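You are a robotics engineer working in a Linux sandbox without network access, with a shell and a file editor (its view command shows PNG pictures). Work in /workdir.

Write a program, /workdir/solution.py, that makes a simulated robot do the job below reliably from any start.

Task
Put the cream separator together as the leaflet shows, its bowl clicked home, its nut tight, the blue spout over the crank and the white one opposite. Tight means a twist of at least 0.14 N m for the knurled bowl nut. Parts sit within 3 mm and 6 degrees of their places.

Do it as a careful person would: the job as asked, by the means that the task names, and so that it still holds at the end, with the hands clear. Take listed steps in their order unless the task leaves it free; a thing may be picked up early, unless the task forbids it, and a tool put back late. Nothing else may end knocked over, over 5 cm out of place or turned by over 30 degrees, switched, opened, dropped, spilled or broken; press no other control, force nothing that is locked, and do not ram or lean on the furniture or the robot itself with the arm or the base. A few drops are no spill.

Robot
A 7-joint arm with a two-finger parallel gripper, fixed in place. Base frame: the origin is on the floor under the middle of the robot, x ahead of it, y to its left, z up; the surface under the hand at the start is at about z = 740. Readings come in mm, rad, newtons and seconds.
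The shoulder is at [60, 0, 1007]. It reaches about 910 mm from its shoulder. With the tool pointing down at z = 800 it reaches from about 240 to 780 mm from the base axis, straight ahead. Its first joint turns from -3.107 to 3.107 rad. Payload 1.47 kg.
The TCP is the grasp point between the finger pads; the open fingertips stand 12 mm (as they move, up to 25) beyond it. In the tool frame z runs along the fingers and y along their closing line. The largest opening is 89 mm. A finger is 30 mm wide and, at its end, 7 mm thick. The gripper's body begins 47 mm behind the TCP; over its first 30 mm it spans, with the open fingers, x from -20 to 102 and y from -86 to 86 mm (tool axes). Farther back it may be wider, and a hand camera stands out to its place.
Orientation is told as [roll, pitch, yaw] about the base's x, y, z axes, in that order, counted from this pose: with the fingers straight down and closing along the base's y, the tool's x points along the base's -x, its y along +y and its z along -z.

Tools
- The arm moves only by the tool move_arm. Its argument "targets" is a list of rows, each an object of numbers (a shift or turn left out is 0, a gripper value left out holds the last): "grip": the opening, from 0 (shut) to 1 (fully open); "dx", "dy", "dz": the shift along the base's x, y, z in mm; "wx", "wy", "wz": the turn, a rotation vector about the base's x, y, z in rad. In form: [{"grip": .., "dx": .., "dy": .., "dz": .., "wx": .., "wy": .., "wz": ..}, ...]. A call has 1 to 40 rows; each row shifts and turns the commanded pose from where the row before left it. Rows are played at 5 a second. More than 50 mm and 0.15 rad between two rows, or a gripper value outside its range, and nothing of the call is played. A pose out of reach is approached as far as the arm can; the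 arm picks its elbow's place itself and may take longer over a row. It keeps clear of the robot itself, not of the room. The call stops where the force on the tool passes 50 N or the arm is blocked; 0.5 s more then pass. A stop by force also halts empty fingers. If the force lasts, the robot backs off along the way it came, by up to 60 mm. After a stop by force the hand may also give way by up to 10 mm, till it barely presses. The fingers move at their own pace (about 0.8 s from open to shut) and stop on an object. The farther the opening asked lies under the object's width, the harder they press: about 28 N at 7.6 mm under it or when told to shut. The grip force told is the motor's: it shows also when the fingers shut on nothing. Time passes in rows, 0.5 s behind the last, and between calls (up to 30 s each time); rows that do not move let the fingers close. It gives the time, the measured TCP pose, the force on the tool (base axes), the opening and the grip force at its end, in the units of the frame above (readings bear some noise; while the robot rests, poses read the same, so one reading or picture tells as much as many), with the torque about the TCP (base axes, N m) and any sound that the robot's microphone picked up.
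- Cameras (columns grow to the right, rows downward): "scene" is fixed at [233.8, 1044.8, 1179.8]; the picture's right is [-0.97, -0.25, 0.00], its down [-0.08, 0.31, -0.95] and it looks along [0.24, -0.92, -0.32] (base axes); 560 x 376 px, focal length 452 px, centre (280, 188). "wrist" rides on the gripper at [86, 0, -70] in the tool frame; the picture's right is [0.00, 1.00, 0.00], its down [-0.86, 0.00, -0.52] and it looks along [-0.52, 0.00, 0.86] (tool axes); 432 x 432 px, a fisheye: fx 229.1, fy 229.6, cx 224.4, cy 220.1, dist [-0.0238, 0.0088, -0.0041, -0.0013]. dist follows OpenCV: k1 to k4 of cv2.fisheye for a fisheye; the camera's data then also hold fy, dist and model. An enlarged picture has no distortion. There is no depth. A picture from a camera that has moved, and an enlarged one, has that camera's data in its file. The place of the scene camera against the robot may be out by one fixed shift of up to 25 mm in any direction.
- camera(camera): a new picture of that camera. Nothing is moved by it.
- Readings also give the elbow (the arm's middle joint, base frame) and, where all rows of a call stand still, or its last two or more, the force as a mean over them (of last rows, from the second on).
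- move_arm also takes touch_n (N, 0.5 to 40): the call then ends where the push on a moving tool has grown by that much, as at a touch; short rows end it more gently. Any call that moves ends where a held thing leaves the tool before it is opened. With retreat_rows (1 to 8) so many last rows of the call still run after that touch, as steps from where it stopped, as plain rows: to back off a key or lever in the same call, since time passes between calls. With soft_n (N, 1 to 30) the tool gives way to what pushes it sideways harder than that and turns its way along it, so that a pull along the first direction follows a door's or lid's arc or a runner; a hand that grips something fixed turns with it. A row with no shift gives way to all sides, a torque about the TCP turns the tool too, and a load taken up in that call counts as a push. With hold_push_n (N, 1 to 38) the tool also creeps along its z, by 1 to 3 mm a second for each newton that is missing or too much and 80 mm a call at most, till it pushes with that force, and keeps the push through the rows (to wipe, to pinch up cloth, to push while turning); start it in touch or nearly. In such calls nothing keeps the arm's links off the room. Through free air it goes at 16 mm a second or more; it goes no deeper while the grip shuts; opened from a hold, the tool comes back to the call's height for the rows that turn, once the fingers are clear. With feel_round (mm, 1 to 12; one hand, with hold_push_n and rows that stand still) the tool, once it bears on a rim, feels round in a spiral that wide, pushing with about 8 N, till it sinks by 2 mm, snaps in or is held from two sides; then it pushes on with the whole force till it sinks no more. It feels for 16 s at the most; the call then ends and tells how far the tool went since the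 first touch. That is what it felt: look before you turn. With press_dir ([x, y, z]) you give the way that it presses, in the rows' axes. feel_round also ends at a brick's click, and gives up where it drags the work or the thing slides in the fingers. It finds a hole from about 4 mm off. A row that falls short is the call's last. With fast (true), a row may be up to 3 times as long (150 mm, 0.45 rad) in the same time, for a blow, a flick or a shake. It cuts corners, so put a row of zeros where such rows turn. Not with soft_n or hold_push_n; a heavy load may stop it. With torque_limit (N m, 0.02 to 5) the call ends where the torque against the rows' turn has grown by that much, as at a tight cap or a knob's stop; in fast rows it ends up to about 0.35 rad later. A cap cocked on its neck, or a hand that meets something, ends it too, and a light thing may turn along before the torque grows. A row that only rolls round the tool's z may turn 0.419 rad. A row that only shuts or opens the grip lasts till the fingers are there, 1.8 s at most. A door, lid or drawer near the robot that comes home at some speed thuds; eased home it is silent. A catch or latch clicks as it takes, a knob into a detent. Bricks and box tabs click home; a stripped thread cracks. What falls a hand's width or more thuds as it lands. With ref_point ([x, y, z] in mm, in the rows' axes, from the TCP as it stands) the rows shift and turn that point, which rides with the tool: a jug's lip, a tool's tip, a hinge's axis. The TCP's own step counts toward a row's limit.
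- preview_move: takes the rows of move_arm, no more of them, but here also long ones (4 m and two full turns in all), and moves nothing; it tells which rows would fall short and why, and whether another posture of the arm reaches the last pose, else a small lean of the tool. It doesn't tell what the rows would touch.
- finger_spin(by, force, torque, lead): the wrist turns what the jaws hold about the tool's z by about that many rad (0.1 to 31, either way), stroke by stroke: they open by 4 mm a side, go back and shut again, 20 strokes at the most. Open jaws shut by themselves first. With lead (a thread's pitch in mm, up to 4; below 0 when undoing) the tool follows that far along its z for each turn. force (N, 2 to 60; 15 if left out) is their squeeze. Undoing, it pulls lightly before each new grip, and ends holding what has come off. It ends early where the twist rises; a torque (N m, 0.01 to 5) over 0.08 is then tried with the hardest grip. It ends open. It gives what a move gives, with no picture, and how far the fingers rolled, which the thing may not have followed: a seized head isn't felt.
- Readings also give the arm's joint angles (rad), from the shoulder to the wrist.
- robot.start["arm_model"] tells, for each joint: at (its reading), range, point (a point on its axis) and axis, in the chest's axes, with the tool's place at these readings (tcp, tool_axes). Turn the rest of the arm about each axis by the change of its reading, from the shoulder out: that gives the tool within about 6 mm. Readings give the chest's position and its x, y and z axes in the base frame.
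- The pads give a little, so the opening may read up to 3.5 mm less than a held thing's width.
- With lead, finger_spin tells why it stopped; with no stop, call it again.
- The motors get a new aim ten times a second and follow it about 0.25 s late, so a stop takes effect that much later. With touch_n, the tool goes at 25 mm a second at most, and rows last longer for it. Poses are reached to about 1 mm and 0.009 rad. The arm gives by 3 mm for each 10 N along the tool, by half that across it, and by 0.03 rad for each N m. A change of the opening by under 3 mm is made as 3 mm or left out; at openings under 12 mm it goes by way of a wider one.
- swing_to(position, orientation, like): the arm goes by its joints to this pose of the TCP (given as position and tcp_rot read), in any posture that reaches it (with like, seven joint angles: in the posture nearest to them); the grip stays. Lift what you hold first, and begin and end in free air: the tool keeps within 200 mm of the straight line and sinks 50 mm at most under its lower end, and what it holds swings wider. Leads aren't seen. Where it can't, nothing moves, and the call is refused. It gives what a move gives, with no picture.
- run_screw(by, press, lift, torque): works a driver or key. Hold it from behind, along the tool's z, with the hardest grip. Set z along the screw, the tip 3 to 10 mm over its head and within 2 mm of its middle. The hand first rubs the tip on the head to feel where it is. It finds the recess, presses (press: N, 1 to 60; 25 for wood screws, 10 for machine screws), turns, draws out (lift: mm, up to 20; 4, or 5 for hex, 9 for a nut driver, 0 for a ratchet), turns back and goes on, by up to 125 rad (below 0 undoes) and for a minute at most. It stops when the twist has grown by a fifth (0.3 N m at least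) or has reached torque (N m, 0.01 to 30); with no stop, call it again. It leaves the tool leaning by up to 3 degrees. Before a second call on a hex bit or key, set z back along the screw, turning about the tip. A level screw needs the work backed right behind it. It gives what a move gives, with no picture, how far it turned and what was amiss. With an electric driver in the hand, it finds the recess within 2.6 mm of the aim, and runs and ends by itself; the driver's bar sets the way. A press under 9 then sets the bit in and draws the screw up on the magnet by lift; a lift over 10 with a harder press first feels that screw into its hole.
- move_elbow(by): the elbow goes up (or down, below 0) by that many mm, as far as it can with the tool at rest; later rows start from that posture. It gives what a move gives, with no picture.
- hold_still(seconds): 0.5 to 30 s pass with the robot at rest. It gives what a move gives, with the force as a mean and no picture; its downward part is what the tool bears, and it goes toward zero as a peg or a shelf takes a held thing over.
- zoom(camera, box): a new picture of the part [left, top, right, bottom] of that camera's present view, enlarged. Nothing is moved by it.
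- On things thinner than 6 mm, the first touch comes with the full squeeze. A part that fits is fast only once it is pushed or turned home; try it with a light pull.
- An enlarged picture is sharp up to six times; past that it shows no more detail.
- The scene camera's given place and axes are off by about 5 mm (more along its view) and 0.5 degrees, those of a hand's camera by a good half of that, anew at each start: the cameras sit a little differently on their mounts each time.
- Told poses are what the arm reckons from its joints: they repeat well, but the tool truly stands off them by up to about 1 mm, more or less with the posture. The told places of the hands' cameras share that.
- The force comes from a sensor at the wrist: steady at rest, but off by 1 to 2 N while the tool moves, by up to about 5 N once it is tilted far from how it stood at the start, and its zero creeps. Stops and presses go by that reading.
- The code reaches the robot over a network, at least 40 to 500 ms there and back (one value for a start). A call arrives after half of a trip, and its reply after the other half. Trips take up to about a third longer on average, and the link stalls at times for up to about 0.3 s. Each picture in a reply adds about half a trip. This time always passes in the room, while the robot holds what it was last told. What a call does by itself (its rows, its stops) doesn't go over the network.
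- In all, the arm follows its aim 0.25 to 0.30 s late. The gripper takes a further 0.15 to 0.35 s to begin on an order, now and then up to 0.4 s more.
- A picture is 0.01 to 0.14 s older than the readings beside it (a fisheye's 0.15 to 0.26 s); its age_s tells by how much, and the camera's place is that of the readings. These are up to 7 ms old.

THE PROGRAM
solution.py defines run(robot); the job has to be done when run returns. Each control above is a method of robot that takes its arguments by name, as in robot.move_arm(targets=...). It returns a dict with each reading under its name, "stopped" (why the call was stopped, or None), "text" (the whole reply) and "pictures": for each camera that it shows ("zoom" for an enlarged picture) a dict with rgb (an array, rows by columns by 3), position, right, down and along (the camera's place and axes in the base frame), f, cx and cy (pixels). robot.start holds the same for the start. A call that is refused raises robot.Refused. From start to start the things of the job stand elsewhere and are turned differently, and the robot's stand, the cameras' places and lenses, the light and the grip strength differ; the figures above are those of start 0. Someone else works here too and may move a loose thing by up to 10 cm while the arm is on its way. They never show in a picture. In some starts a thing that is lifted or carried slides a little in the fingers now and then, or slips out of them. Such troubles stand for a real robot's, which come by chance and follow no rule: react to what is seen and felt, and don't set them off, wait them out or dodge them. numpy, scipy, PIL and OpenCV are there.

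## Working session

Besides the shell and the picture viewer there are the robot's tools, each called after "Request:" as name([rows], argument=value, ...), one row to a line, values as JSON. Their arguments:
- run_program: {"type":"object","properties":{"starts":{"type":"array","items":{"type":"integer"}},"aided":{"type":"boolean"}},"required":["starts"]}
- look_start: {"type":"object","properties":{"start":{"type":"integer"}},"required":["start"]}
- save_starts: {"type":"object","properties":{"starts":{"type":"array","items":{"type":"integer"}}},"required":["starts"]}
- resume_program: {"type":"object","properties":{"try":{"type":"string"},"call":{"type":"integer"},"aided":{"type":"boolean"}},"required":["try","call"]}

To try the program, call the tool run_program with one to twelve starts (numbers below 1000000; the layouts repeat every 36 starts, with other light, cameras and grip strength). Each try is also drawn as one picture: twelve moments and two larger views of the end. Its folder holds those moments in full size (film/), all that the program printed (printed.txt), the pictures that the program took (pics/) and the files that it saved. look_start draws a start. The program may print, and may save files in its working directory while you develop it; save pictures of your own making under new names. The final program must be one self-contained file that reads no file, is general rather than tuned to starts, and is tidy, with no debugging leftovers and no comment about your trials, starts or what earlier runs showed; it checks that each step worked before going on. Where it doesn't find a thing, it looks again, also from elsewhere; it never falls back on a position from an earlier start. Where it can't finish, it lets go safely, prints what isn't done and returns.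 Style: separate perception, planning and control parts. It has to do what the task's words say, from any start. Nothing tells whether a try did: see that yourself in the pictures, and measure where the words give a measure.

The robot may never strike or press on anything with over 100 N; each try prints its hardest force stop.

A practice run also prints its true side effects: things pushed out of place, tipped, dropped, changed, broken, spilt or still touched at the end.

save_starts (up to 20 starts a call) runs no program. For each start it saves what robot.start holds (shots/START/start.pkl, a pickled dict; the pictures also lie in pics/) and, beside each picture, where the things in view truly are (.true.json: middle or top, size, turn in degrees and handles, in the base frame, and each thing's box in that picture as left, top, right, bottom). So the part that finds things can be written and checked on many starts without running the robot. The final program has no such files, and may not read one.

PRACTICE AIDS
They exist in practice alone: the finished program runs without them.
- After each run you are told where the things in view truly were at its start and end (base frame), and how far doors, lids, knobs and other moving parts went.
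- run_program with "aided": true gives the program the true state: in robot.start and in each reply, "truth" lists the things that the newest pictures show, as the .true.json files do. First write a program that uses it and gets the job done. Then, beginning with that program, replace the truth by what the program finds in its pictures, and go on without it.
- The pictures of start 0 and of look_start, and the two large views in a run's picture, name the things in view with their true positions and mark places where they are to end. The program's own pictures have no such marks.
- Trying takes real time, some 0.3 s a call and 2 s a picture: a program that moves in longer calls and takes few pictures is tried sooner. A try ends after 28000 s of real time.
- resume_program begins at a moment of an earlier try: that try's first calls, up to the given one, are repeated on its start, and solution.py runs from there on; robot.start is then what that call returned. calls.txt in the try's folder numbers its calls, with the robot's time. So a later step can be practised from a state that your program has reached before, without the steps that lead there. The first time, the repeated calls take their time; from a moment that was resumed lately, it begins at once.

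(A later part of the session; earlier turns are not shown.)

```bash
cd /workdir; cat dev/src/20_models.py; cat dev/wrap.py
```

```text
# ======================================================================== the things

class Shape:
    """A turned part. Its profile runs from the foot up the outside and down the inside, as rows
    (radius, height, rim, colour of the face that follows); a rim shows as no edge (0), as a sharp one (1),
    only at its far side (2) or only from below (3). Attachments are other shapes fixed to it, each with its pose."""

    def __init__(self, rows, attachments=()):
        self.profile = np.array([row[:2] for row in rows] + [rows[0][:2]], float)
        self.rims = [row[:3] for row in rows if row[2]]
        self.colours = [row[3] for row in rows]
        self.attachments = attachments
        self.radius, self.height = self.profile.max(0)

    def hides(self, points, eye):
        """Which points the part itself hides from the eye (all in the part's frame)."""
        start, along = self.profile[:-1], np.diff(self.profile, axis=0)
        length = np.linalg.norm(along, axis=1)
        along = along / length[:, None]
        nr, nz = along[:, 1] + 1e-4, -along[:, 0]
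        p, d = points[:, None], unit(eye - points)[:, None]
        h = nr * start[:, 0] + nz * (start[:, 1] - p[..., 2])
        a = nr ** 2 * (d[..., :2] ** 2).sum(-1) - (nz * d[..., 2]) ** 2 + 1e-18
        b = nr ** 2 * (p[..., :2] * d[..., :2]).sum(-1) + h * nz * d[..., 2]
        c = nr ** 2 * (p[..., :2] ** 2).sum(-1) - h ** 2
        root = np.sqrt(np.maximum(b * b - a * c, 0))
        hidden = np.zeros(len(points), bool)
        for t in ((root - b) / a, (-root - b) / a):
            hit = p + t[..., None] * d
            r, z = np.hypot(hit[..., 0], hit[..., 1]) - start[:, 0], hit[..., 2] - start[:, 1]
            s = r * along[:, 0] + z * along[:, 1]
            hidden |= ((t > 0.8) & (s >= 0) & (s <= length) & (np.abs(r * nr + z * nz) < 0.02)).any(1)
        return hidden

    def edges(self, eye, step):
        """Points and tangents along the rims and the side outlines that the eye sees."""
        points, tangents = [np.zeros((0, 3))], [np.zeros((0, 3))]
        for r, z, rim in self.rims:
            a = np.linspace(0, 2 * math.pi, int(np.clip(2 * math.pi * r / step, 16, 180 / step)), endpoint=False)
            a = a[(rim == 1) | (rim == 2) & (np.cos(a - bearing(eye)) < 0) | (rim == 3) & (eye[2] < z)]
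            points.append(np.c_[r * np.cos(a), r * np.sin(a), np.full(len(a), z)])
            tangents.append(np.c_[-np.sin(a), np.cos(a), 0 * a])
        for (r0, z0), (r1, z1) in zip(self.profile[:-1], self.profile[1:]):
            if z1 - z0 < 5 or min(r0, r1) == 0:
                continue
            cosine = (r0 + (eye[2] - z0) * (r1 - r0) / (z1 - z0)) / max(math.hypot(eye[0], eye[1]), 1e-6)
            if abs(cosine) < 0.9:
                count = int(np.clip((z1 - z0) / step * math.hypot(*unit(eye)[:2]), 1, 24))
                share = (np.arange(count)[:, None] + 0.5) / count
                for side in (-1, 1):
                    out = level(bearing(eye) + side * math.acos(cosine))
                    low, high = r0 * out + z0 * UP, r1 * out + z1 * UP
                    points.append(low + share * (high - low))
                    tangents.append(np.tile(unit(high - low), (count, 1)))
        for shape, pose in self.attachments:
            p, t = shape.edges(pose.inverse().apply(eye), step)
            points.append(pose.apply(p))
            tangents.append(t @ pose.R.T)
        points, tangents = np.vstack(points), np.vstack(tangents)
        seen = ~self.hides(points, eye)
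        return points[seen], tangents[seen]

    def patches(self, eye):
        """Points spread over the coloured faces that the eye sees, by colour."""
        found = {}
        for (r0, z0), (r1, z1), colour in zip(self.profile[:-1], self.profile[1:], self.colours):
            if colour:
                i = np.arange(12)
                share = 0.2 + 0.6 * i / 11
                r = r0 + share * (r1 - r0)
                points = np.c_[r * np.cos(2.4 * i), r * np.sin(2.4 * i), z0 + share * (z1 - z0)]
                found.setdefault(colour, []).append(points)
        for shape, pose in self.attachments:
            for colour, points in shape.patches(pose.inverse().apply(eye)).items():
                found.setdefault(colour, []).append(pose.apply(points))
        found = {colour: np.vstack(points) for colour, points in found.items()}
        found = {colour: points[~self.hides(points, eye)] for colour, points in found.items()}
        return {colour: points for colour, points in found.items() if len(points)}

    def surface(self):
        """Points spread evenly over all faces, by colour; a face that names none counts to the first."""
        along, angles = np.diff(self.profile, axis=0), 2.4 * np.arange(48)
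        areas = np.cumsum(np.r_[0, np.linalg.norm(along, axis=1) * (self.profile[:-1, 0] + along[:, 0] / 2)])
        shares = areas[-1] * (np.arange(48) + 0.5) / 48
        r, z = (np.interp(shares, areas, column) for column in self.profile.T)
        first = next(filter(None, self.colours))
        colours = np.array([self.colours[face] or first for face in np.searchsorted(areas, shares) - 1])
        return {colour: np.c_[r * np.cos(angles), r * np.sin(angles), z][colours == colour] for colour in set(colours)}

    def distance(self, points):
        """How far points (in the part's frame) lie from the part; below zero inside it."""
        start, along = self.profile[:-1], np.diff(self.profile, axis=0)
        offset = np.c_[np.hypot(points[:, 0], points[:, 1]), points[:, 2]][:, None] - start
        share = np.clip((offset * along).sum(2) / (along ** 2).sum(1), 0, 1)
        distance = np.linalg.norm(offset - share[..., None] * along, axis=2).min(1)
        across = offset[..., 1] / (along[:, 1] + 1e-9)
        crossings = ((across >= 0) & (across < 1) & (across * along[:, 0] > offset[..., 0])).sum(1)
        distance = np.where(crossings % 2, -distance, distance)
        for shape, pose in self.attachments:
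            distance = np.minimum(distance, shape.distance(pose.inverse().apply(points)))
        return distance

    def skin(self):
        """Points spread over the part's rims."""
        a = np.linspace(0, 2 * math.pi, 16, endpoint=False)
        points = [np.c_[r * np.cos(a), r * np.sin(a), np.full(16, z)] for r, z in self.profile[:-1] if r > 0]
        return np.vstack(points + [pose.apply(shape.skin()) for shape, pose in self.attachments])

    def lowest(self, R):
        """How far the part reaches under its origin when it is turned by R."""
        r, z = self.profile.T
        return float(np.max(r * math.hypot(R[2, 0], R[2, 1]) - z * R[2, 2]))


class Block:
    """A box that stands on its origin, as an obstacle."""

    def __init__(self, length, width, height):
        self.half = np.array([length, width, height]) / 2

    def distance(self, points):
        beyond = np.abs(points - UP * self.half[2]) - self.half
        return np.linalg.norm(np.maximum(beyond, 0), axis=1) + np.minimum(beyond.max(1), 0)


def rod(start, end, radii, colour):
    """An attachment: a plain rod between two points of a part."""
    start, end = np.array(start, float), np.array(end, float)
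    length = float(np.linalg.norm(end - start))
    shape = Shape([(0, 0, 0, None), (radii[0], 0, 0, colour), (radii[1], length, 0, None), (0, length, 0, None)])
    return shape, Pose(start, turn_onto(UP, unit(end - start)))


BOLT = Shape([(0, 0, 0, None), (4.5, 0, 0, None), (4.5, 1.5, 1, "steel"), (0, 1.5, 0, None)])
BODY_ROWS = [(0, 0, 0, None), (45, 0, 0, None), (45, 10, 0, None), (33, 30, 0, None), (33, 90, 0, None), (56, 107.5, 0, "red"),
             (56, 135, 1, None), (53.3, 135, 1, None), (52, 134, 0, "red"), (52, 115, 0, "red"), (11, 115, 0, None),
             (11, 123, 1, None), (5, 123, 0, None), (5, 139, 1, None), (3, 141, 1, None), (0, 141, 0, None)]
WHITE_ROWS = [(50, 0, 0, None), (51, 7.5, 0, None), (56, 7.5, 1, "white"), (56, 45.7, 1, "white"), (53, 46, 0, None),
              (51.9, 44.6, 1, None), (52, 29, 0, None), (48, 29, 0, "white"), (31.1, 47.4, 1, None),
              (31, 45, 0, None), (46, 27, 0, None), (46, 0, 0, None)]
BLUE_ROWS = [(50, 0, 0, None), (51, 7.5, 0, None), (56, 7.5, 1, "blue"), (56.1, 33, 1, None), (53.2, 33.2, 1, None),
             (52, 32, 1, "blue"), (52, 12, 0, None), (48, 12, 0, "blue"), (23.3, 29.4, 1, None), (23.2, 27, 0, None),
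             (46, 10, 0, None), (46, 0, 0, None)]
PLUG_ROWS = [(5.8, 22, 0, "amber"), (5.8, 88.5, 0, None), (10.9, 88.5, 1, "black"), (10.9, 100.5, 0, None),
             (10.4, 102.5, 2, None), (7, 104.5, 0, "black"), (0, 104.5, 0, None)]

SHAPES = {
    "body": Shape(BODY_ROWS),
    "base": Shape([(5.3, 0, 0, None), (36, 0, 1, None), (36, 10, 1, "steel"), (29.5, 10, 0, None),
                   (29.5, 14, 1, "steel"), (9, 14, 0, None), (9, 66, 1, None), (8, 67, 1, None), (4, 67, 0, None),
                   (4, 82, 0, None), (3, 83, 1, None), (0, 83, 0, None), (0, 19, 0, None), (5.3, 19, 0, None)]),
    "ring": Shape([(35, 0, 1, None), (35, 3, 1, "orange"), (30.1, 3, 1, None), (30.1, 0, 0, None)]),
    "carrier": Shape([(26, 0, 3, None), (26, 2.5, 1, "steel"), (16.5, 12, 1, "steel"), (12.5, 12, 0, None),
                      (12.5, 41.5, 0, None), (11.2, 44, 1, None), (9.5, 44, 1, None), (9.5, 0, 0, None)]),
    "disc": Shape([(27, 0, 3, None), (27, 1.5, 1, "steel"), (16.5, 12, 1, "steel"), (13.9, 12, 1, None),
                   (13.2, 11.2, 0, None), (13.2, 9.5, 3, None), (16, 9.5, 0, "steel"), (25.5, 0, 0, None)]),
    "top disc": Shape([(27, 0, 3, None), (27, 1.5, 1, "brass"), (16.5, 12, 1, None), (15.5, 12, 0, "brass"),
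                       (15.5, 25, 1, None), (13.1, 25, 1, None), (13.1, 9.5, 3, None), (16, 9.5, 0, "brass"),
                       (25.5, 0, 0, None)]),
    "hood": Shape([(34, 0, 1, None), (34, 31.6, 1, "steel"), (19.4, 46.1, 1, None), (19.4, 57.1, 1, "steel"),
                   (9.6, 57.1, 1, None), (9.6, 52, 0, None), (17, 52, 0, None), (17, 45, 0, None), (31, 31, 0, None),
                   (31, 0, 3, None)]),
    "nut": Shape([(12, 0, 3, None), (12, 2.5, 0, None), (15.7, 2.5, 1, "brass"), (15.7, 14.5, 1, "brass"),
                  (4.25, 14.5, 1, None), (4.25, 0, 3, "brass")]),
    "white spout": Shape(WHITE_ROWS),
    "blue spout": Shape(BLUE_ROWS),
    "chamber": Shape([(50, 0, 0, None), (51, 7, 0, None), (56, 7, 0, None), (56, 10.2, 1, "steel"),
                      (43.8, 10.2, 0, None), (43.8, 47.2, 1, None), (41, 47.2, 1, None), (40, 46.2, 1, None),
                      (40, 23.2, 0, "steel"), (2.7, 23.2, 1, None), (2.7, 20, 0, None), (46, 7, 0, None)]),
    "float": Shape([(0, 0, 0, "brass"), (30, 0, 0, None), (35, 2, 3, None), (35, 6.2, 1, "brass"), (6.5, 9, 0, None),
                    (6.5, 20.2, 1, None), (5.5, 21.2, 1, None), (0, 21.2, 0, None)]),
    "tank": Shape([(7, 0, 0, None), (39, 0, 0, None), (39, 8, 0, None), (46, 9, 0, None), (72.6, 39.2, 1, None),
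                   (79.3, 87, 1, None), (77.5, 88, 0, None), (75, 88, 1, "steel"), (69, 40, 0, "steel"),
                   (44, 12, 1, None), (10.9, 12, 0, None), (10.9, 32, 1, None), (7.9, 32, 1, None), (7, 30, 0, None)]),
    "plug": Shape([(0, 0, 0, None), (4.5, 0, 0, None), (5.8, 2, 1, None)] + PLUG_ROWS),
}

# The same things as they show while they stand in their places: a socket hides the plug's foot.
STANDING = dict(SHAPES, plug=Shape([(0, 22, 0, None)] + PLUG_ROWS))

# The same things with what shows how they are turned: the crank and the tubes lie along their x.
MARKED = {
    "body": Shape(BODY_ROWS, [(BOLT, Pose([x, y, 9.5])) for x in (-56, 56) for y in (-46, 46)]
                  + [rod((58, 0, 65), (84, 0, 65), (8, 8), "black")]),
    "white spout": Shape(WHITE_ROWS, [rod((58, 0, 33.7), (124, 0, 28.4), (9.3, 7.5), "white")]),
    "blue spout": Shape(BLUE_ROWS, [rod((58, 0, 20.8), (124, 0, 14.9), (7.45, 5.95), "blue")]),
}

# The same things with all that the hand has to keep clear of.
OUTLINES = dict(MARKED, body=Shape(BODY_ROWS, [(Block(140, 116, 11), Pose([0, 0, 0])),
                                               (Block(56, 60, 100), Pose([32, 0, 0])),
                                               (Block(30, 20, 76), Pose([72, 0, 0])),
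                                               (Block(50, 28, 32), Pose([108, 0, 0]))]))

# The ring on the round block that fills it; four ribs of that block bear the ring.
RING_ON_STAND = Shape([(0, -12, 0, None), (27, -12, 0, None), (27, 3, 0, None), (0, 3, 0, None)],
                      [(SHAPES["ring"], Pose([0, 0, 0]))])
STAND = Shape([(0, 0, 0, None), (35, 0, 0, None), (35, 12, 0, None), (27, 15, 0, None), (0, 15, 0, None)])
PEG = Shape([(0, 0, 0, None), (15, 0, 0, None), (15, 35, 0, None), (10, 41, 0, None), (0, 41, 0, None)])

# How high over the table a part's foot is while it waits on its peg or stand.
REST_HEIGHT = {"ring": 12.0, "disc": 25.0, "top disc": 25.0, "plug": 12.0}
RACK_HEIGHT = 12.0
TABLE_Z = 740.0

# The tilts at which a part comes to rest when it has fallen over.
FALLEN_TILTS = {"base": [1.99], "carrier": [1.9], "disc": [2.8, math.pi], "top disc": [2.03, math.pi],
                "hood": [1.57, 2.09, math.pi], "nut": [1.57, math.pi], "float": [2.67], "plug": [1.51]}

# The parts in the leaflet's order.
ORDER = (["base", "ring", "carrier"] + ["disc"] * 7
         + ["top disc", "hood", "nut", "white spout", "blue spout", "chamber", "float", "tank", "plug"])

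# Where a part belongs: the height of its foot over the table when it is home and when it first meets
# a close fit on its way down, its tube's turn from the crank, and how proud it stands till it is made fast.
Seat = namedtuple("Seat", "home entry turn proud", defaults=(0.0, 0.0))
SEATS = {
    "base": Seat(123.0, 141, proud=1.7),
    "ring": Seat(133.2, 140),
    "carrier": Seat(137.2, 190),
    "disc": Seat(140.0, 172),
    "top disc": Seat(160.8, 172),
    "hood": Seat(136.2, 143),
    "nut": Seat(194.0, 206, proud=7.4),
    "white spout": Seat(127.8, 136, turn=math.pi),
    "blue spout": Seat(166.0, 174),
    "chamber": Seat(192.0, 200),
    "float": Seat(214.7, 239),
    "tank": Seat(231.0, 239),
    "plug": Seat(243.2, 263),
}
DISC_PITCH = 3.0
THREAD_PITCH = 1.25


def is_fallen(pose):
    return pose.tilt > 0.9


def model_of(kind):
    return MARKED.get(kind, SHAPES[kind])


# ---------------------------------------------------------------- dev wrapper
import pickle, base64, zlib, traceback
np.set_printoptions(precision=2, suppress=True, linewidth=200)
LOG = []
TRACE = []
_print = print
def print(*a):
    TRACE.append(' '.join(str(v) for v in a))
TAG = ['']
FAULT = dict(job=None, left=None, plan=lambda kind: None)
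_shut_on = Handler.shut_on
def _shut(self, thing):
    _shut_on(self, thing); FAULT['left'] = FAULT['plan'](thing.kind) if apart(thing.pose.p, self.scene.machine.p) > 30 else None
Handler.shut_on = _shut
class Traced:
    def __init__(s, robot, n0=0):
        s._r = robot; s.start = robot.start; s.Refused = robot.Refused; s.n = n0
    def __getattr__(s, name):
        f = getattr(s._r, name)
        def call(**kw):
            s.n += 1
            fire = False
            if name == 'move_arm' and FAULT['job'] and FAULT['job'].hand and FAULT['job'].hand.held and FAULT['left'] is not None:
                rows = kw['targets']
                for k, row in enumerate(rows):
                    FAULT['left'] -= np.linalg.norm([row.get(c, 0) for c in ('dx', 'dy', 'dz')])
                    if FAULT['left'] < 0:
                        g = (FAULT['job'].arm.gap + 9) / 88.8
                        kw = dict(targets=rows[:k] + [dict(r_, grip=g) for r_ in rows[k:k + 2]] + [dict(dz=0.0)] * 2); fire = True; FAULT['left'] = None
                        break
            if name == 'swing_to' and FAULT['job'] and FAULT['job'].hand and FAULT['job'].hand.held and FAULT['left'] is not None:
                way = np.array(kw['position']) - FAULT['job'].arm.aim.p; length = np.linalg.norm(way)
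                if FAULT['left'] < length - 40:
                    row = dict(zip(('dx', 'dy', 'dz'), (way / length * 35).tolist())); g = (FAULT['job'].arm.gap + 9) / 88.8
                    kw = dict(targets=[row] * max(0, int(FAULT['left'] / 35) - 1) + [dict(row, grip=g)] * 2 + [dict(dz=0.0)] * 2); fire = True; FAULT['left'] = None
                else: FAULT['left'] = max(1, FAULT['left'] - length)
            r = (s._r.move_arm if fire else f)(**kw)
            if fire:
                s.n += 1; r = dict(s._r.move_arm(targets=[dict(grip=0.0), dict(dz=0.0)]), stopped='the held thing left the tool')
                print('! INJECTED', FAULT['job'].hand.held.kind, r['position'])
            if name in ('zoom', 'camera'):
                return r
            if 'position' in r:
                o = {k: (np.round(v, 2).tolist() if not isinstance(v, bool) else v) for k, v in kw.items() if k not in ('targets', 'like', 'position', 'orientation')}
                if 'targets' in kw:
                    d = np.sum([[t.get(k, 0) for k in ('dx', 'dy', 'dz')] for t in kw['targets']], 0); o['d'] = np.round(d, 1).tolist()
                    if 'grip' in kw['targets'][0]: o['g'] = round(kw['targets'][0]['grip'] * 88.8, 1)
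                extra = [l for l in r['text'].split('\n') if not any(l.startswith(k) for k in ('time', 'position', 'tcp_rot', 'ft_force', 'torque:', 'finger_gap', 'grasp_force', 'joint', 'elbow', 'chest'))]
                if 'leant' in r['text']: print('! LEANT call', s.n)
                print(' #%d' % s.n, name[:5], o, 't%.0f' % r['time'], r['position'], 'F', r['ft_force'], 'T', r['torque'], 'gap', r['finger_gap'], r['grasp_force'], ' | '.join(extra).replace("the force on the tool changed by as much as was asked; the commanded pose now lies on the row's line, as far along as the tool got", 'TOUCH')[:400])
            return r
        return call
_zoom = Eye.zoom
def _logged(self, middle, half):
    p = _zoom(self, middle, half)
    LOG.append(dict(n=self.robot.n, tag=TAG[0], jpg=cv2.imencode('.jpg', p.rgb, [cv2.IMWRITE_JPEG_QUALITY, 97, cv2.IMWRITE_JPEG_SAMPLING_FACTOR, cv2.IMWRITE_JPEG_SAMPLING_FACTOR_444])[1], f=p.f, centre=p.centre, told=(p.told.p, p.told.R), tool=(self.arm.pose.p, self.arm.pose.R), gap=p.gap))
    p.entry = LOG[-1]
    print(' #%d picture %d' % (self.robot.n, len(LOG) - 1))
    return p
Eye.zoom = _logged
def desc(p): return '%s tilt %.1f yaw %.1f' % (p.p, math.degrees(p.tilt), math.degrees(bearing(p.R[:, 0])))
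def _note(pics, kind, pose, share, was):
    for p in pics:
        if hasattr(p, 'entry'): p.entry['items'] = [(('M' if kind in MARKED else 'S', kind), pose.p, pose.R, share, was.p, was.R)]
_locate, _lheld, _lmach, _lring, _rib, _survey, _plan_grasp, _calibrate = locate, locate_held, locate_on_machine, locate_tipped_ring, rib_bearing, survey, plan_grasp, calibrate
def locate(thing, pictures):
    r = _locate(thing, pictures); _note(pictures, r.kind, r.pose, r.score, thing.pose)
    print('SEE', r.kind, desc(r.pose), 'moved', r.pose.p - thing.pose.p, 'share %.2f' % r.score); return r
def locate_tipped_ring(thing, pictures):
    r = _lring(thing, pictures); _note(pictures, r.kind, r.pose, r.score, thing.pose)
    print('TIPPED', desc(r.pose), 'moved', r.pose.p - thing.pose.p, 'share %.2f' % r.score); return r
def locate_held(held, picture):
    r = _lheld(held, picture); _note([picture], r.kind, picture.tool @ r.pose, r.score, picture.tool @ held.pose)
    d, w = r.pose.p - held.pose.p, turn_vector(r.pose.R @ held.pose.R.T) * 57.3
    print('! SLID' if (np.linalg.norm(d) > 2.5 or np.linalg.norm(w) > 3) else 'HELD', r.kind, 'd', d, 'w', w, 'share %.2f' % r.score, 'world', desc(picture.tool @ r.pose)); return r
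def locate_on_machine(kind, seat, pictures):
    r = _lmach(kind, seat, pictures); _note(pictures, kind, r.pose, r.score, seat)
    print('ON' if is_home(r, seat) and is_clear(r) else '! OFF', kind, desc(seat.inverse() @ r.pose), 'share %.2f' % r.score); return r
def rib_bearing(ring, picture):
    r = _rib(ring, picture); print('RIB %.0f' % math.degrees(r)); return r
def survey(pictures, ground, wanted, *a):
    r = _survey(pictures, ground, wanted, *a)
    print('SURVEY', dict(wanted), '->', '; '.join('%s %s t%.0f %.2f' % (t.kind, np.round(t.pose.p - [0, 0, 740]).astype(int), math.degrees(t.pose.tilt), t.score) for t in r)); return r
def plan_grasp(model, thing, *a):
    r = _plan_grasp(model, thing, *a); print('GRASP', thing.kind, r and '%s heading %.2f (out %.2f) tip %.2f side %d' % (type(r).__name__, r.heading, model.outward(thing.pose.p), r.tip, r.side)); return r
def calibrate(rig, *a):
    r = _calibrate(rig, *a); print('CALIBRATED', r[0].p, '%.2f' % r[1], rig.seat.p, turn_vector(rig.seat.R) * 1000); return r
_recover = Job.recover
def _rec(self, kind, seat, lost):
    print('! LOST', kind, lost.place, [f.name for f in traceback.extract_tb(lost.__traceback__)][1:], 'call', self.arm.robot.n); return _recover(self, kind, seat, lost)
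Job.recover = _rec
def full(job, stop=None):
    if job.scene is None:
        job.get_ready(); checkpoint(job, 'ready')
        if job.scene.missing(): print('! missing', dict(job.scene.missing()))
    for k, kind in list(enumerate(ORDER))[len(job.scene.mounted):stop]:
        TAG[0] = kind; print('=====', k, kind); job.mount(kind); checkpoint(job, str(k))
    if stop is None: job.stand_clear()
    print('! done')
def freeze(o):
    if isinstance(o, Pose): return ('Pose', o.p, o.R)
    if isinstance(o, Thing): return ('Thing', [freeze(v) for v in o])
    if isinstance(o, (Block, Ground, Rig, Scene)): return ('Obj', type(o).__name__, {k: freeze(v) for k, v in o.__dict__.items() if k != 'places'})
    if o is STAND: return ('STAND',)
    if isinstance(o, list): return ('list', [freeze(v) for v in o])
    if isinstance(o, tuple): return ('tuple', [freeze(v) for v in o])
    return ('raw', o)
def thaw(t):
    if t[0] == 'Pose': return Pose(t[1], t[2])
    if t[0] == 'Thing': return Thing(*[thaw(v) for v in t[1]])
    if t[0] == 'Obj':
        o = object.__new__(globals()[t[1]]); o.__dict__.update({k: thaw(v) for k, v in t[2].items()})
        if t[1] == 'Scene':
            o.__dict__.setdefault('mistakes', []); o.ground.__dict__.setdefault('edge', o.machine.p[0] - 250)
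            if 'pegs' not in o.__dict__:
                board, at = o.ground.rack = o.rack
                o.pegs = [Pose([*v.pose.p[:2], TABLE_Z]) for v in o.loose if v.kind in ('disc', 'top disc', 'plug') and abs(v.pose.p[2] - TABLE_Z - REST_HEIGHT[v.kind]) < 3]
                o.stand = o.stand and o.stand[1]
        if t[1] == 'Ground':
            o.__dict__.setdefault('inland', np.full((500, 290), 99, np.float32)); o.__dict__.setdefault('rack', None)
            x, y = np.meshgrid(*(o.CORNER[k] + o.STEP * np.arange(n) for k, n in enumerate((290, 500)))); o.places = np.dstack([x, y, np.full(x.shape, TABLE_Z)])
        return o
    if t[0] == 'STAND': return STAND
    if t[0] == 'list': return [thaw(v) for v in t[1]]
    if t[0] == 'tuple': return tuple(thaw(v) for v in t[1])
    return t[1]
STATES = {}
def checkpoint(job, name):
    job.arm.read(job.arm.robot.hold_still(seconds=0.5))
    st = {k: freeze(v) for k, v in job.__dict__.items() if k not in ('arm', 'eye', 'model', 'hand')}
    STATES[name] = zlib.compress(pickle.dumps(dict(job=st, rig=freeze(job.eye.rig), aim=freeze(job.arm.aim), n=job.arm.robot.n, start0=START0)))
    print('== checkpoint', name, 'call', job.arm.robot.n)
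def make_job(robot):
    global START0
    if RESUME is None:
        w = robot.start['pictures']['wrist']
        START0 = {'arm_model': robot.start['arm_model'], 'chest position': robot.start['chest position'], 'pictures': {'wrist': {**{k: w[k] for k in ('f', 'fy', 'cx', 'cy', 'dist')}, 'rgb': np.zeros((432, 432, 3), np.uint8)}}}
        return Job(Traced(robot))
    st = pickle.loads(zlib.decompress(base64.b64decode(RESUME))); START0 = st['start0']
    t = Traced(robot, st['n']); t.start = {**robot.start, **START0}
    job = Job(t)
    job.__dict__.update({k: thaw(v) for k, v in st['job'].items()}); job.eye.rig = thaw(st['rig']); job.arm.aim = thaw(st['aim'])
    job.hand = Handler(job.arm, job.eye, job.scene)
    return job
def run(robot):
    job = FAULT['job'] = make_job(robot)
    try:
        experiment(job)
    except Exception:
        print(traceback.format_exc()); print('! FAILED', TAG[0], traceback.format_exc().strip().split('\n')[-1], 'call', job.arm.robot.n)
    open('trace.txt', 'w').write('\n'.join(TRACE) + '\n')
    _print('\n'.join(l[:200] for l in TRACE if l.startswith('!')))
    pickle.dump(dict(log=LOG, states=STATES, rig=freeze(job.eye.rig)), open('log.pkl', 'wb'))
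```

```bash
cd /workdir; cat dev/src/45_closeup.py; cat dev/src/10_geometry.py
```

```text
# ======================================================================== perception: close looks

CLEAR_TUBE = 0.8


def by_score(thing):
    return thing.score


def is_clear(thing):
    """Whether enough of a thing's edges were found to trust its pose; the nut's knurl blurs its own."""
    return thing.score > (0.36 if thing.kind == "nut" else 0.55)


class Fitter:
    """Fits one part's shape to some pictures, within a slack of so many mm (for each axis) and rad."""

    def __init__(self, kind, pictures, shapes=STANDING):
        self.kind, self.shape, self.pictures = kind, shapes[kind], pictures

    def refined(self, pose, shift, tilt, reach=1.5):
        return Thing(self.kind, *fit(self.shape, pose, self.pictures, [*shift, tilt, tilt, 0], reach))

    def polished(self, thing, shift, tilt):
        """Rims that lie side by side can trap a fit, so it is begun anew from all round while that makes it clearer."""
        for _ in range(4):
            middle = Pose(middle_of(thing), thing.pose.R)
            sight = unit(middle.p - self.pictures[0].camera.p)
            steps = [1.5 * axis for axis in np.eye(3)] + [1.5 * sight, 3.5 * sight]
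            moves = [Pose(sign * step * np.sign(shift)) for step in steps for sign in (-1, 1)]
            moves += [middle @ Pose([0, 0, 0], R) @ middle.inverse() for R in tilts([tilt], 4) if tilt]
            other = max((self.refined(move @ thing.pose, shift, tilt) for move in moves), key=by_score)
            thing, gain = max(thing, other, key=by_score), other.score - thing.score
            if gain < 0.01:
                break
        return thing

    def best_of(self, poses, shifts, tolerance, shift, tilt):
        """Tries the poses under all the shifts and gives the clearest fit that the first, or the likeliest few, lead to."""
        tries = sorted((best_shift(self.shape, pose, shifts, self.pictures, tolerance) for pose in poses),
                       key=lambda entry: -entry[1])
        starts = poses[:1] + [pose for pose, score in tries[:4] if score > 0.1]
        best = max((self.refined(pose, shift, tilt) for pose in starts), key=by_score)
        return self.polished(best, shift, tilt) if tries[0][1] > 0.1 else best._replace(score=0.0)


def locate(thing, pictures):
    """A thing at rest, as it is seen near the pose where it is believed to be. One view tells little of a slight
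    tilt, so the thing is taken to stand upright on the table or its holder where that fits as well."""
    fitter, propped = Fitter(thing.kind, pictures), thing.pose.tilt > 0.005
    plain = thing.pose.R if is_fallen(thing.pose) else turn_onto(thing.pose.axis, UP) @ thing.pose.R
    found = fitter.best_of([thing.pose], square(10, 1.0), 0.7, [2, 2, 2 * propped], 0.05 * propped)
    if found.score < 0.7 and (thing.kind != "nut" or not is_clear(found)):
        poses = [resting(thing.kind, R @ plain, floor_under(thing), middle_of(thing))
                 for R in tilts((0, 0.1, 0.22, 0.36), 10)]
        sight = middle_of(thing) - pictures[0].camera.p
        shifts = np.vstack([square(12, 1.5) + rise * sight / sight[2] for rise in (-7, 0, 7)])
        other = fitter.best_of(poses, shifts, 1.0, [2, 2, 2], 0.06)
        found = other if other.score > found.score + 0.1 else found
    if found.score < 0.7 and math.pi in FALLEN_TILTS.get(thing.kind, []) and math.sin(thing.pose.tilt) < 0.4:
        poses = [resting(thing.kind, R @ turn([math.pi, 0, 0]) @ plain, floor_under(thing), middle_of(thing))
                 for R in tilts((0, 0.15, 0.3), 8)]
        other = fitter.best_of(poses, square(12, 1.5), 1.0, [2, 2, 2], 0.06)
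        found = other if other.score > found.score + 0.1 else found
    if 0.005 < found.pose.tilt < 0.25:
        for floor in {TABLE_Z, TABLE_Z + REST_HEIGHT.get(thing.kind, 0)}:
            if abs(floor_under(found) - floor) < 8:
                upright = Pose([*middle_of(found)[:2], floor], plain)
                other = fitter.best_of([upright], square(12, 1.0), 0.7, [2, 2, 0], 0)
                found = other if other.score > found.score - 0.06 else found
    if thing.kind in MARKED and is_clear(found):
        turned, clearness = find_turn(found, pictures)
        found = turned if clearness > CLEAR_TUBE else found
    return found


def locate_tipped_ring(ring, pictures):
    """The ring once it has been pushed off its stand at one side."""
    poses = [resting("ring", R, TABLE_Z, ring.pose.p) for R in tilts((0, 0.2, 0.3, 0.4), 12)]
    poses += [Pose(ring.pose.p + UP * 1.5, R) for R in tilts((0.07,), 8)] + [ring.pose]
    return Fitter("ring", pictures).best_of(poses, square(24, 1.5), 1.0, [2, 2, 2], 0.06)


def rib_bearing(ring, picture):
    """The bearing of a rib of the ring's stand: the ribs' wood is redder than the table's."""
    angles = np.radians(np.arange(0, 360, 2.0))
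    redness = picture.tints()[..., 0] - picture.tints()[..., 1]
    eye, votes = picture.camera.p - ring.pose.p, np.zeros(len(angles))
    for radius, height in ((28, 0), (29.3, 0), (35, -3), (35, -6), (35, -9)):
        spots = np.c_[radius * np.cos(angles), radius * np.sin(angles), np.full(len(angles), height)]
        sight = spots[:, None] + np.arange(1, 30, 0.5)[:, None] * unit(eye - spots)[:, None]
        seen = RING_ON_STAND.distance(sight.reshape(-1, 3)).reshape(len(spots), -1).min(1) > 0.4
        seen &= picture.shows(ring.pose.p + spots)
        values = sample(redness, picture.project(ring.pose.p + spots))
        sides = np.maximum(np.roll(values, 6), np.roll(values, -6))
        votes += np.clip(values - sides, -0.05, 0.15) * (seen & np.roll(seen, 6) & np.roll(seen, -6))
    votes = sum(np.roll(votes.reshape(4, -1).sum(0), k) for k in range(-2, 3))
    return float(angles[votes.argmax()])


def locate_held(held, picture):
    """A part's pose in the tool's frame. It is looked for where it was, then wherever it may have slid;
    the farther that is, the clearer it has to be."""
    def worth(thing):
        return thing.score - 0.03 * min(np.linalg.norm(middle_of(thing) - middle_of(believed)), 4)

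    fitter, believed = Fitter(held.kind, [picture], SHAPES), held._replace(pose=picture.tool @ held.pose)
    found = fitter.refined(believed.pose, [0.7, 0.7, 0.7], 0.012, 0.5)
    if found.score < held.score - 0.04:
        pads = Pose([0, 0, finger_reach(picture.gap) - 5])
        swings = [[0, angle, 0] for angle in (0, 0.06, -0.06, 0.13, -0.13, 0.22, -0.22, 0.35, -0.35)]
        swings += [[angle, 0, 0] for angle in (0.04, -0.04, 0.1, -0.1, 0.17, -0.17, 0.26, -0.26)]
        poses = [picture.tool @ pads.turned(turn(swing)) @ pads.inverse() @ held.pose for swing in swings]
        slides = lattice(np.arange(-12, 13), [-1.5, 0, 1.5], np.arange(-10, 17)) @ picture.tool.R.T
        found = max(found, fitter.polished(found, [2, 2, 2], 0.04),
                    fitter.best_of(poses, slides, 0.7, [2, 2, 2], 0.04), key=worth)
    return found._replace(pose=picture.tool.inverse() @ found.pose)


def locate_on_machine(kind, seat, pictures):
    """A part on the machine's axis: on its seat, or else caught higher up or askew. A spout has to show its tube."""
    fitter = Fitter(kind, pictures)
    found = fitter.best_of([seat], lattice([-1, 0, 1], [-1, 0, 1], np.arange(-1, 2.1, 0.5)), 0.5, [1, 1, 1.5], 0.03)
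    if found.score < 0.65 or not is_home(found, seat):
        poses = [seat.turned(R) for R in tilts((0, 0.1, 0.22), 8)]
        shifts = lattice(np.arange(-6, 7, 1.5), np.arange(-6, 7, 1.5), np.arange(-1, 16, 1.5))
        higher = fitter.best_of([seat], lattice([-1, 0, 1], [-1, 0, 1], np.arange(2, 70)), 0.7, [2, 2, 2], 0.05)
        for other in (higher, fitter.best_of(poses, shifts, 1.0, [2, 2, 2], 0.06)):
            found = other if other.score > found.score + 0.08 else found
    if kind in MARKED and is_clear(found):
        found, clearness = find_turn(found, pictures)
        found = found._replace(score=found.score * (clearness > CLEAR_TUBE))
    return found


def is_home(thing, seat):
    """Whether a part sits well within the 3 mm and 6 degrees that the job allows."""
    offset = seat.inverse() @ thing.pose
    turned = abs(bearing(offset.R[:, 0])) if thing.kind in MARKED else 0.0
    play, tilt = (1.4, 0.035) if thing.kind in ("disc", "ring") else (2.0, 0.06)
    return abs(offset.p[2]) < play and apart(middle_of(thing), seat.p) < 2.4 and offset.tilt < tilt and turned < 0.045


def lies_between(thing, low, high):
    """Whether a part is home on a seat that may be anywhere between these two."""
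    return is_home(thing, Pose([*low.p[:2], np.clip(thing.pose.p[2], low.p[2], high.p[2])], low.R))


class Scene:
    """What is known of the table: the machine, the parts on it, those that lie about, and what is in the way."""

    def __init__(self, body, pictures):
        self.body, self.machine, self.ground = body, body.pose, Ground(pictures)
        self.loose, self.mounted, self.mistakes, self.pegs, self.stand = [], [], [], [], None
        self.update(pictures)
        self.ground.fence_off(self.loose + [body])

    def update(self, pictures, astray=False):
        """Drops the parts that new pictures leave in doubt, and looks in them for all that are missing."""
        self.loose = [thing for thing in self.loose if not is_in_doubt(thing, pictures)]
        self.loose += survey(pictures, self.ground, self.missing(), self.loose + [self.body], self.mistakes, astray)
        self.note_rack()

    def is_waiting(self, thing):
        """Whether a part sits level on its peg, in its socket or on its stand."""
        height = thing.pose.p[2] - TABLE_Z - REST_HEIGHT.get(thing.kind, math.inf)
        astray = thing.kind == "ring" and self.ground.over_rack(thing.pose.p[None])[0]
        return abs(height) < 3.5 and thing.pose.tilt < 0.15 and not astray

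    def note_rack(self):
        """Places the rack by the parts that wait on it, unless its known pegs account for them."""
        waiting = [thing for thing in self.loose if self.is_waiting(thing) and thing.kind != "ring"]
        if sum(all(apart(thing.pose.p, peg.p) > 12 for peg in self.pegs) for thing in waiting) > 1:
            self.pegs, self.ground.rack = [Pose([*thing.pose.p[:2], TABLE_Z]) for thing in waiting], rack_under(waiting)

    def missing(self):
        return Counter(ORDER) - Counter(thing.kind for thing in self.loose + self.mounted)

    def is_sure_of(self, kind):
        return not self.missing()[kind] and all(thing.score > FAIR_SCORE for thing in self.loose if thing.kind == kind)

    def next_of(self, kind):
        """The loose part of this kind that lies nearest to the machine, or None."""
        return min((thing for thing in self.loose if thing.kind == kind),
                   key=lambda thing: apart(thing.pose.p, self.machine.p), default=None)

    def forget(self, thing):
        self.loose = [other for other in self.loose if other is not thing]

    def strike_out(self, thing):
        """Forgets a find that has led to nothing, and trusts the next one like it less."""
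        self.forget(thing)
        self.mistakes.append(thing)

    def seat(self, kind):
        """Where the next part of this kind belongs."""
        height = SEATS[kind].home + DISC_PITCH * sum(thing.kind == kind for thing in self.mounted)
        return self.machine @ Pose(UP * height, turn(UP * SEATS[kind].turn))

    def top(self):
        """The height of the highest thing on the table, which is the machine with what is on it."""
        return max(thing.pose.p[2] + SHAPES[thing.kind].height for thing in self.loose + self.mounted + [self.body])

    def obstacles(self, but=None):
        """All that the hand keeps clear of, but for a thing that it is after and the peg or stand that bears it."""
        things = [thing for thing in self.loose + self.mounted + [self.body] if thing is not but]
        holders = [(PEG, peg) for peg in self.pegs] + [(STAND, self.stand)] * bool(self.stand)
        return ([(OUTLINES.get(thing.kind, SHAPES[thing.kind]), thing.pose) for thing in things]
                + [(shape, pose) for shape, pose in holders if not but or apart(pose.p, but.pose.p) > 0.8 * shape.radius]
                + [self.ground.rack] * bool(self.ground.rack) + [(self.ground, Pose([0, 0, 0]))])
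import copy
import math
import time
from collections import Counter, namedtuple

import cv2
import numpy as np
from scipy.spatial.transform import Rotation

# ======================================================================== geometry
# Lengths are in mm, angles in rad, forces in N; places are in the robot's base frame.

UP = np.array([0.0, 0.0, 1.0])
TOOL_DOWN = np.diag([-1.0, 1.0, -1.0])


def turn(vector):
    return Rotation.from_rotvec(vector).as_matrix()


def turn_vector(matrix):
    return Rotation.from_matrix(matrix).as_rotvec()


def unit(v):
    return v / np.maximum(np.linalg.norm(v, axis=-1, keepdims=True), 1e-9)


def level(angle):
    """The horizontal unit vector of this bearing."""
    return np.array([math.cos(angle), math.sin(angle), 0.0])


def bearing(v):
    return math.atan2(v[1], v[0])


def wrap(angle):
    return (angle + math.pi) % (2 * math.pi) - math.pi


def apart(a, b):
    """The horizontal distance between two places."""
    return math.hypot(a[0] - b[0], a[1] - b[1])


def turn_onto(a, b):
    """The least rotation that brings the unit vector a onto b."""
    axis = np.cross(a, b)
    if np.linalg.norm(axis) < 1e-9 and a @ b < 0:
        axis = np.cross(a, [0.6, 0.8, 0.0])
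    return turn(unit(axis) * math.atan2(np.linalg.norm(np.cross(a, b)), a @ b))


def lattice(xs, ys, zs):
    """All points with these coordinates."""
    return np.stack(np.meshgrid(xs, ys, zs), -1).reshape(-1, 3).astype(float)


class Pose:
    """A rigid placement: the origin p and the axes R (as columns)."""

    def __init__(self, p, R=None):
        self.p = np.array(p, float)
        self.R = np.eye(3) if R is None else np.array(R, float)

    def __matmul__(self, other):
        return Pose(self.p + self.R @ other.p, self.R @ other.R)

    def inverse(self):
        return Pose(-self.R.T @ self.p, self.R.T)

    def apply(self, points):
        return np.asarray(points, float) @ self.R.T + self.p

    def shifted(self, by):
        return Pose(self.p + by, self.R)

    def turned(self, rotation):
        """The same place with the axes turned by a rotation of the base frame."""
        return Pose(self.p, rotation @ self.R)

    @property
    def axis(self):
        return self.R[:, 2]

    @property
    def tilt(self):
        return math.acos(np.clip(self.R[2, 2], -1, 1))


def tool_axes(heading):
    """The tool pointing down, with its x (the camera's side) along this bearing."""
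    return turn(UP * (heading + math.pi)) @ TOOL_DOWN


def lean(toward, angle):
    """The rotation that swings downward fingers toward this bearing."""
    return turn(-angle * level(toward + math.pi / 2))
```

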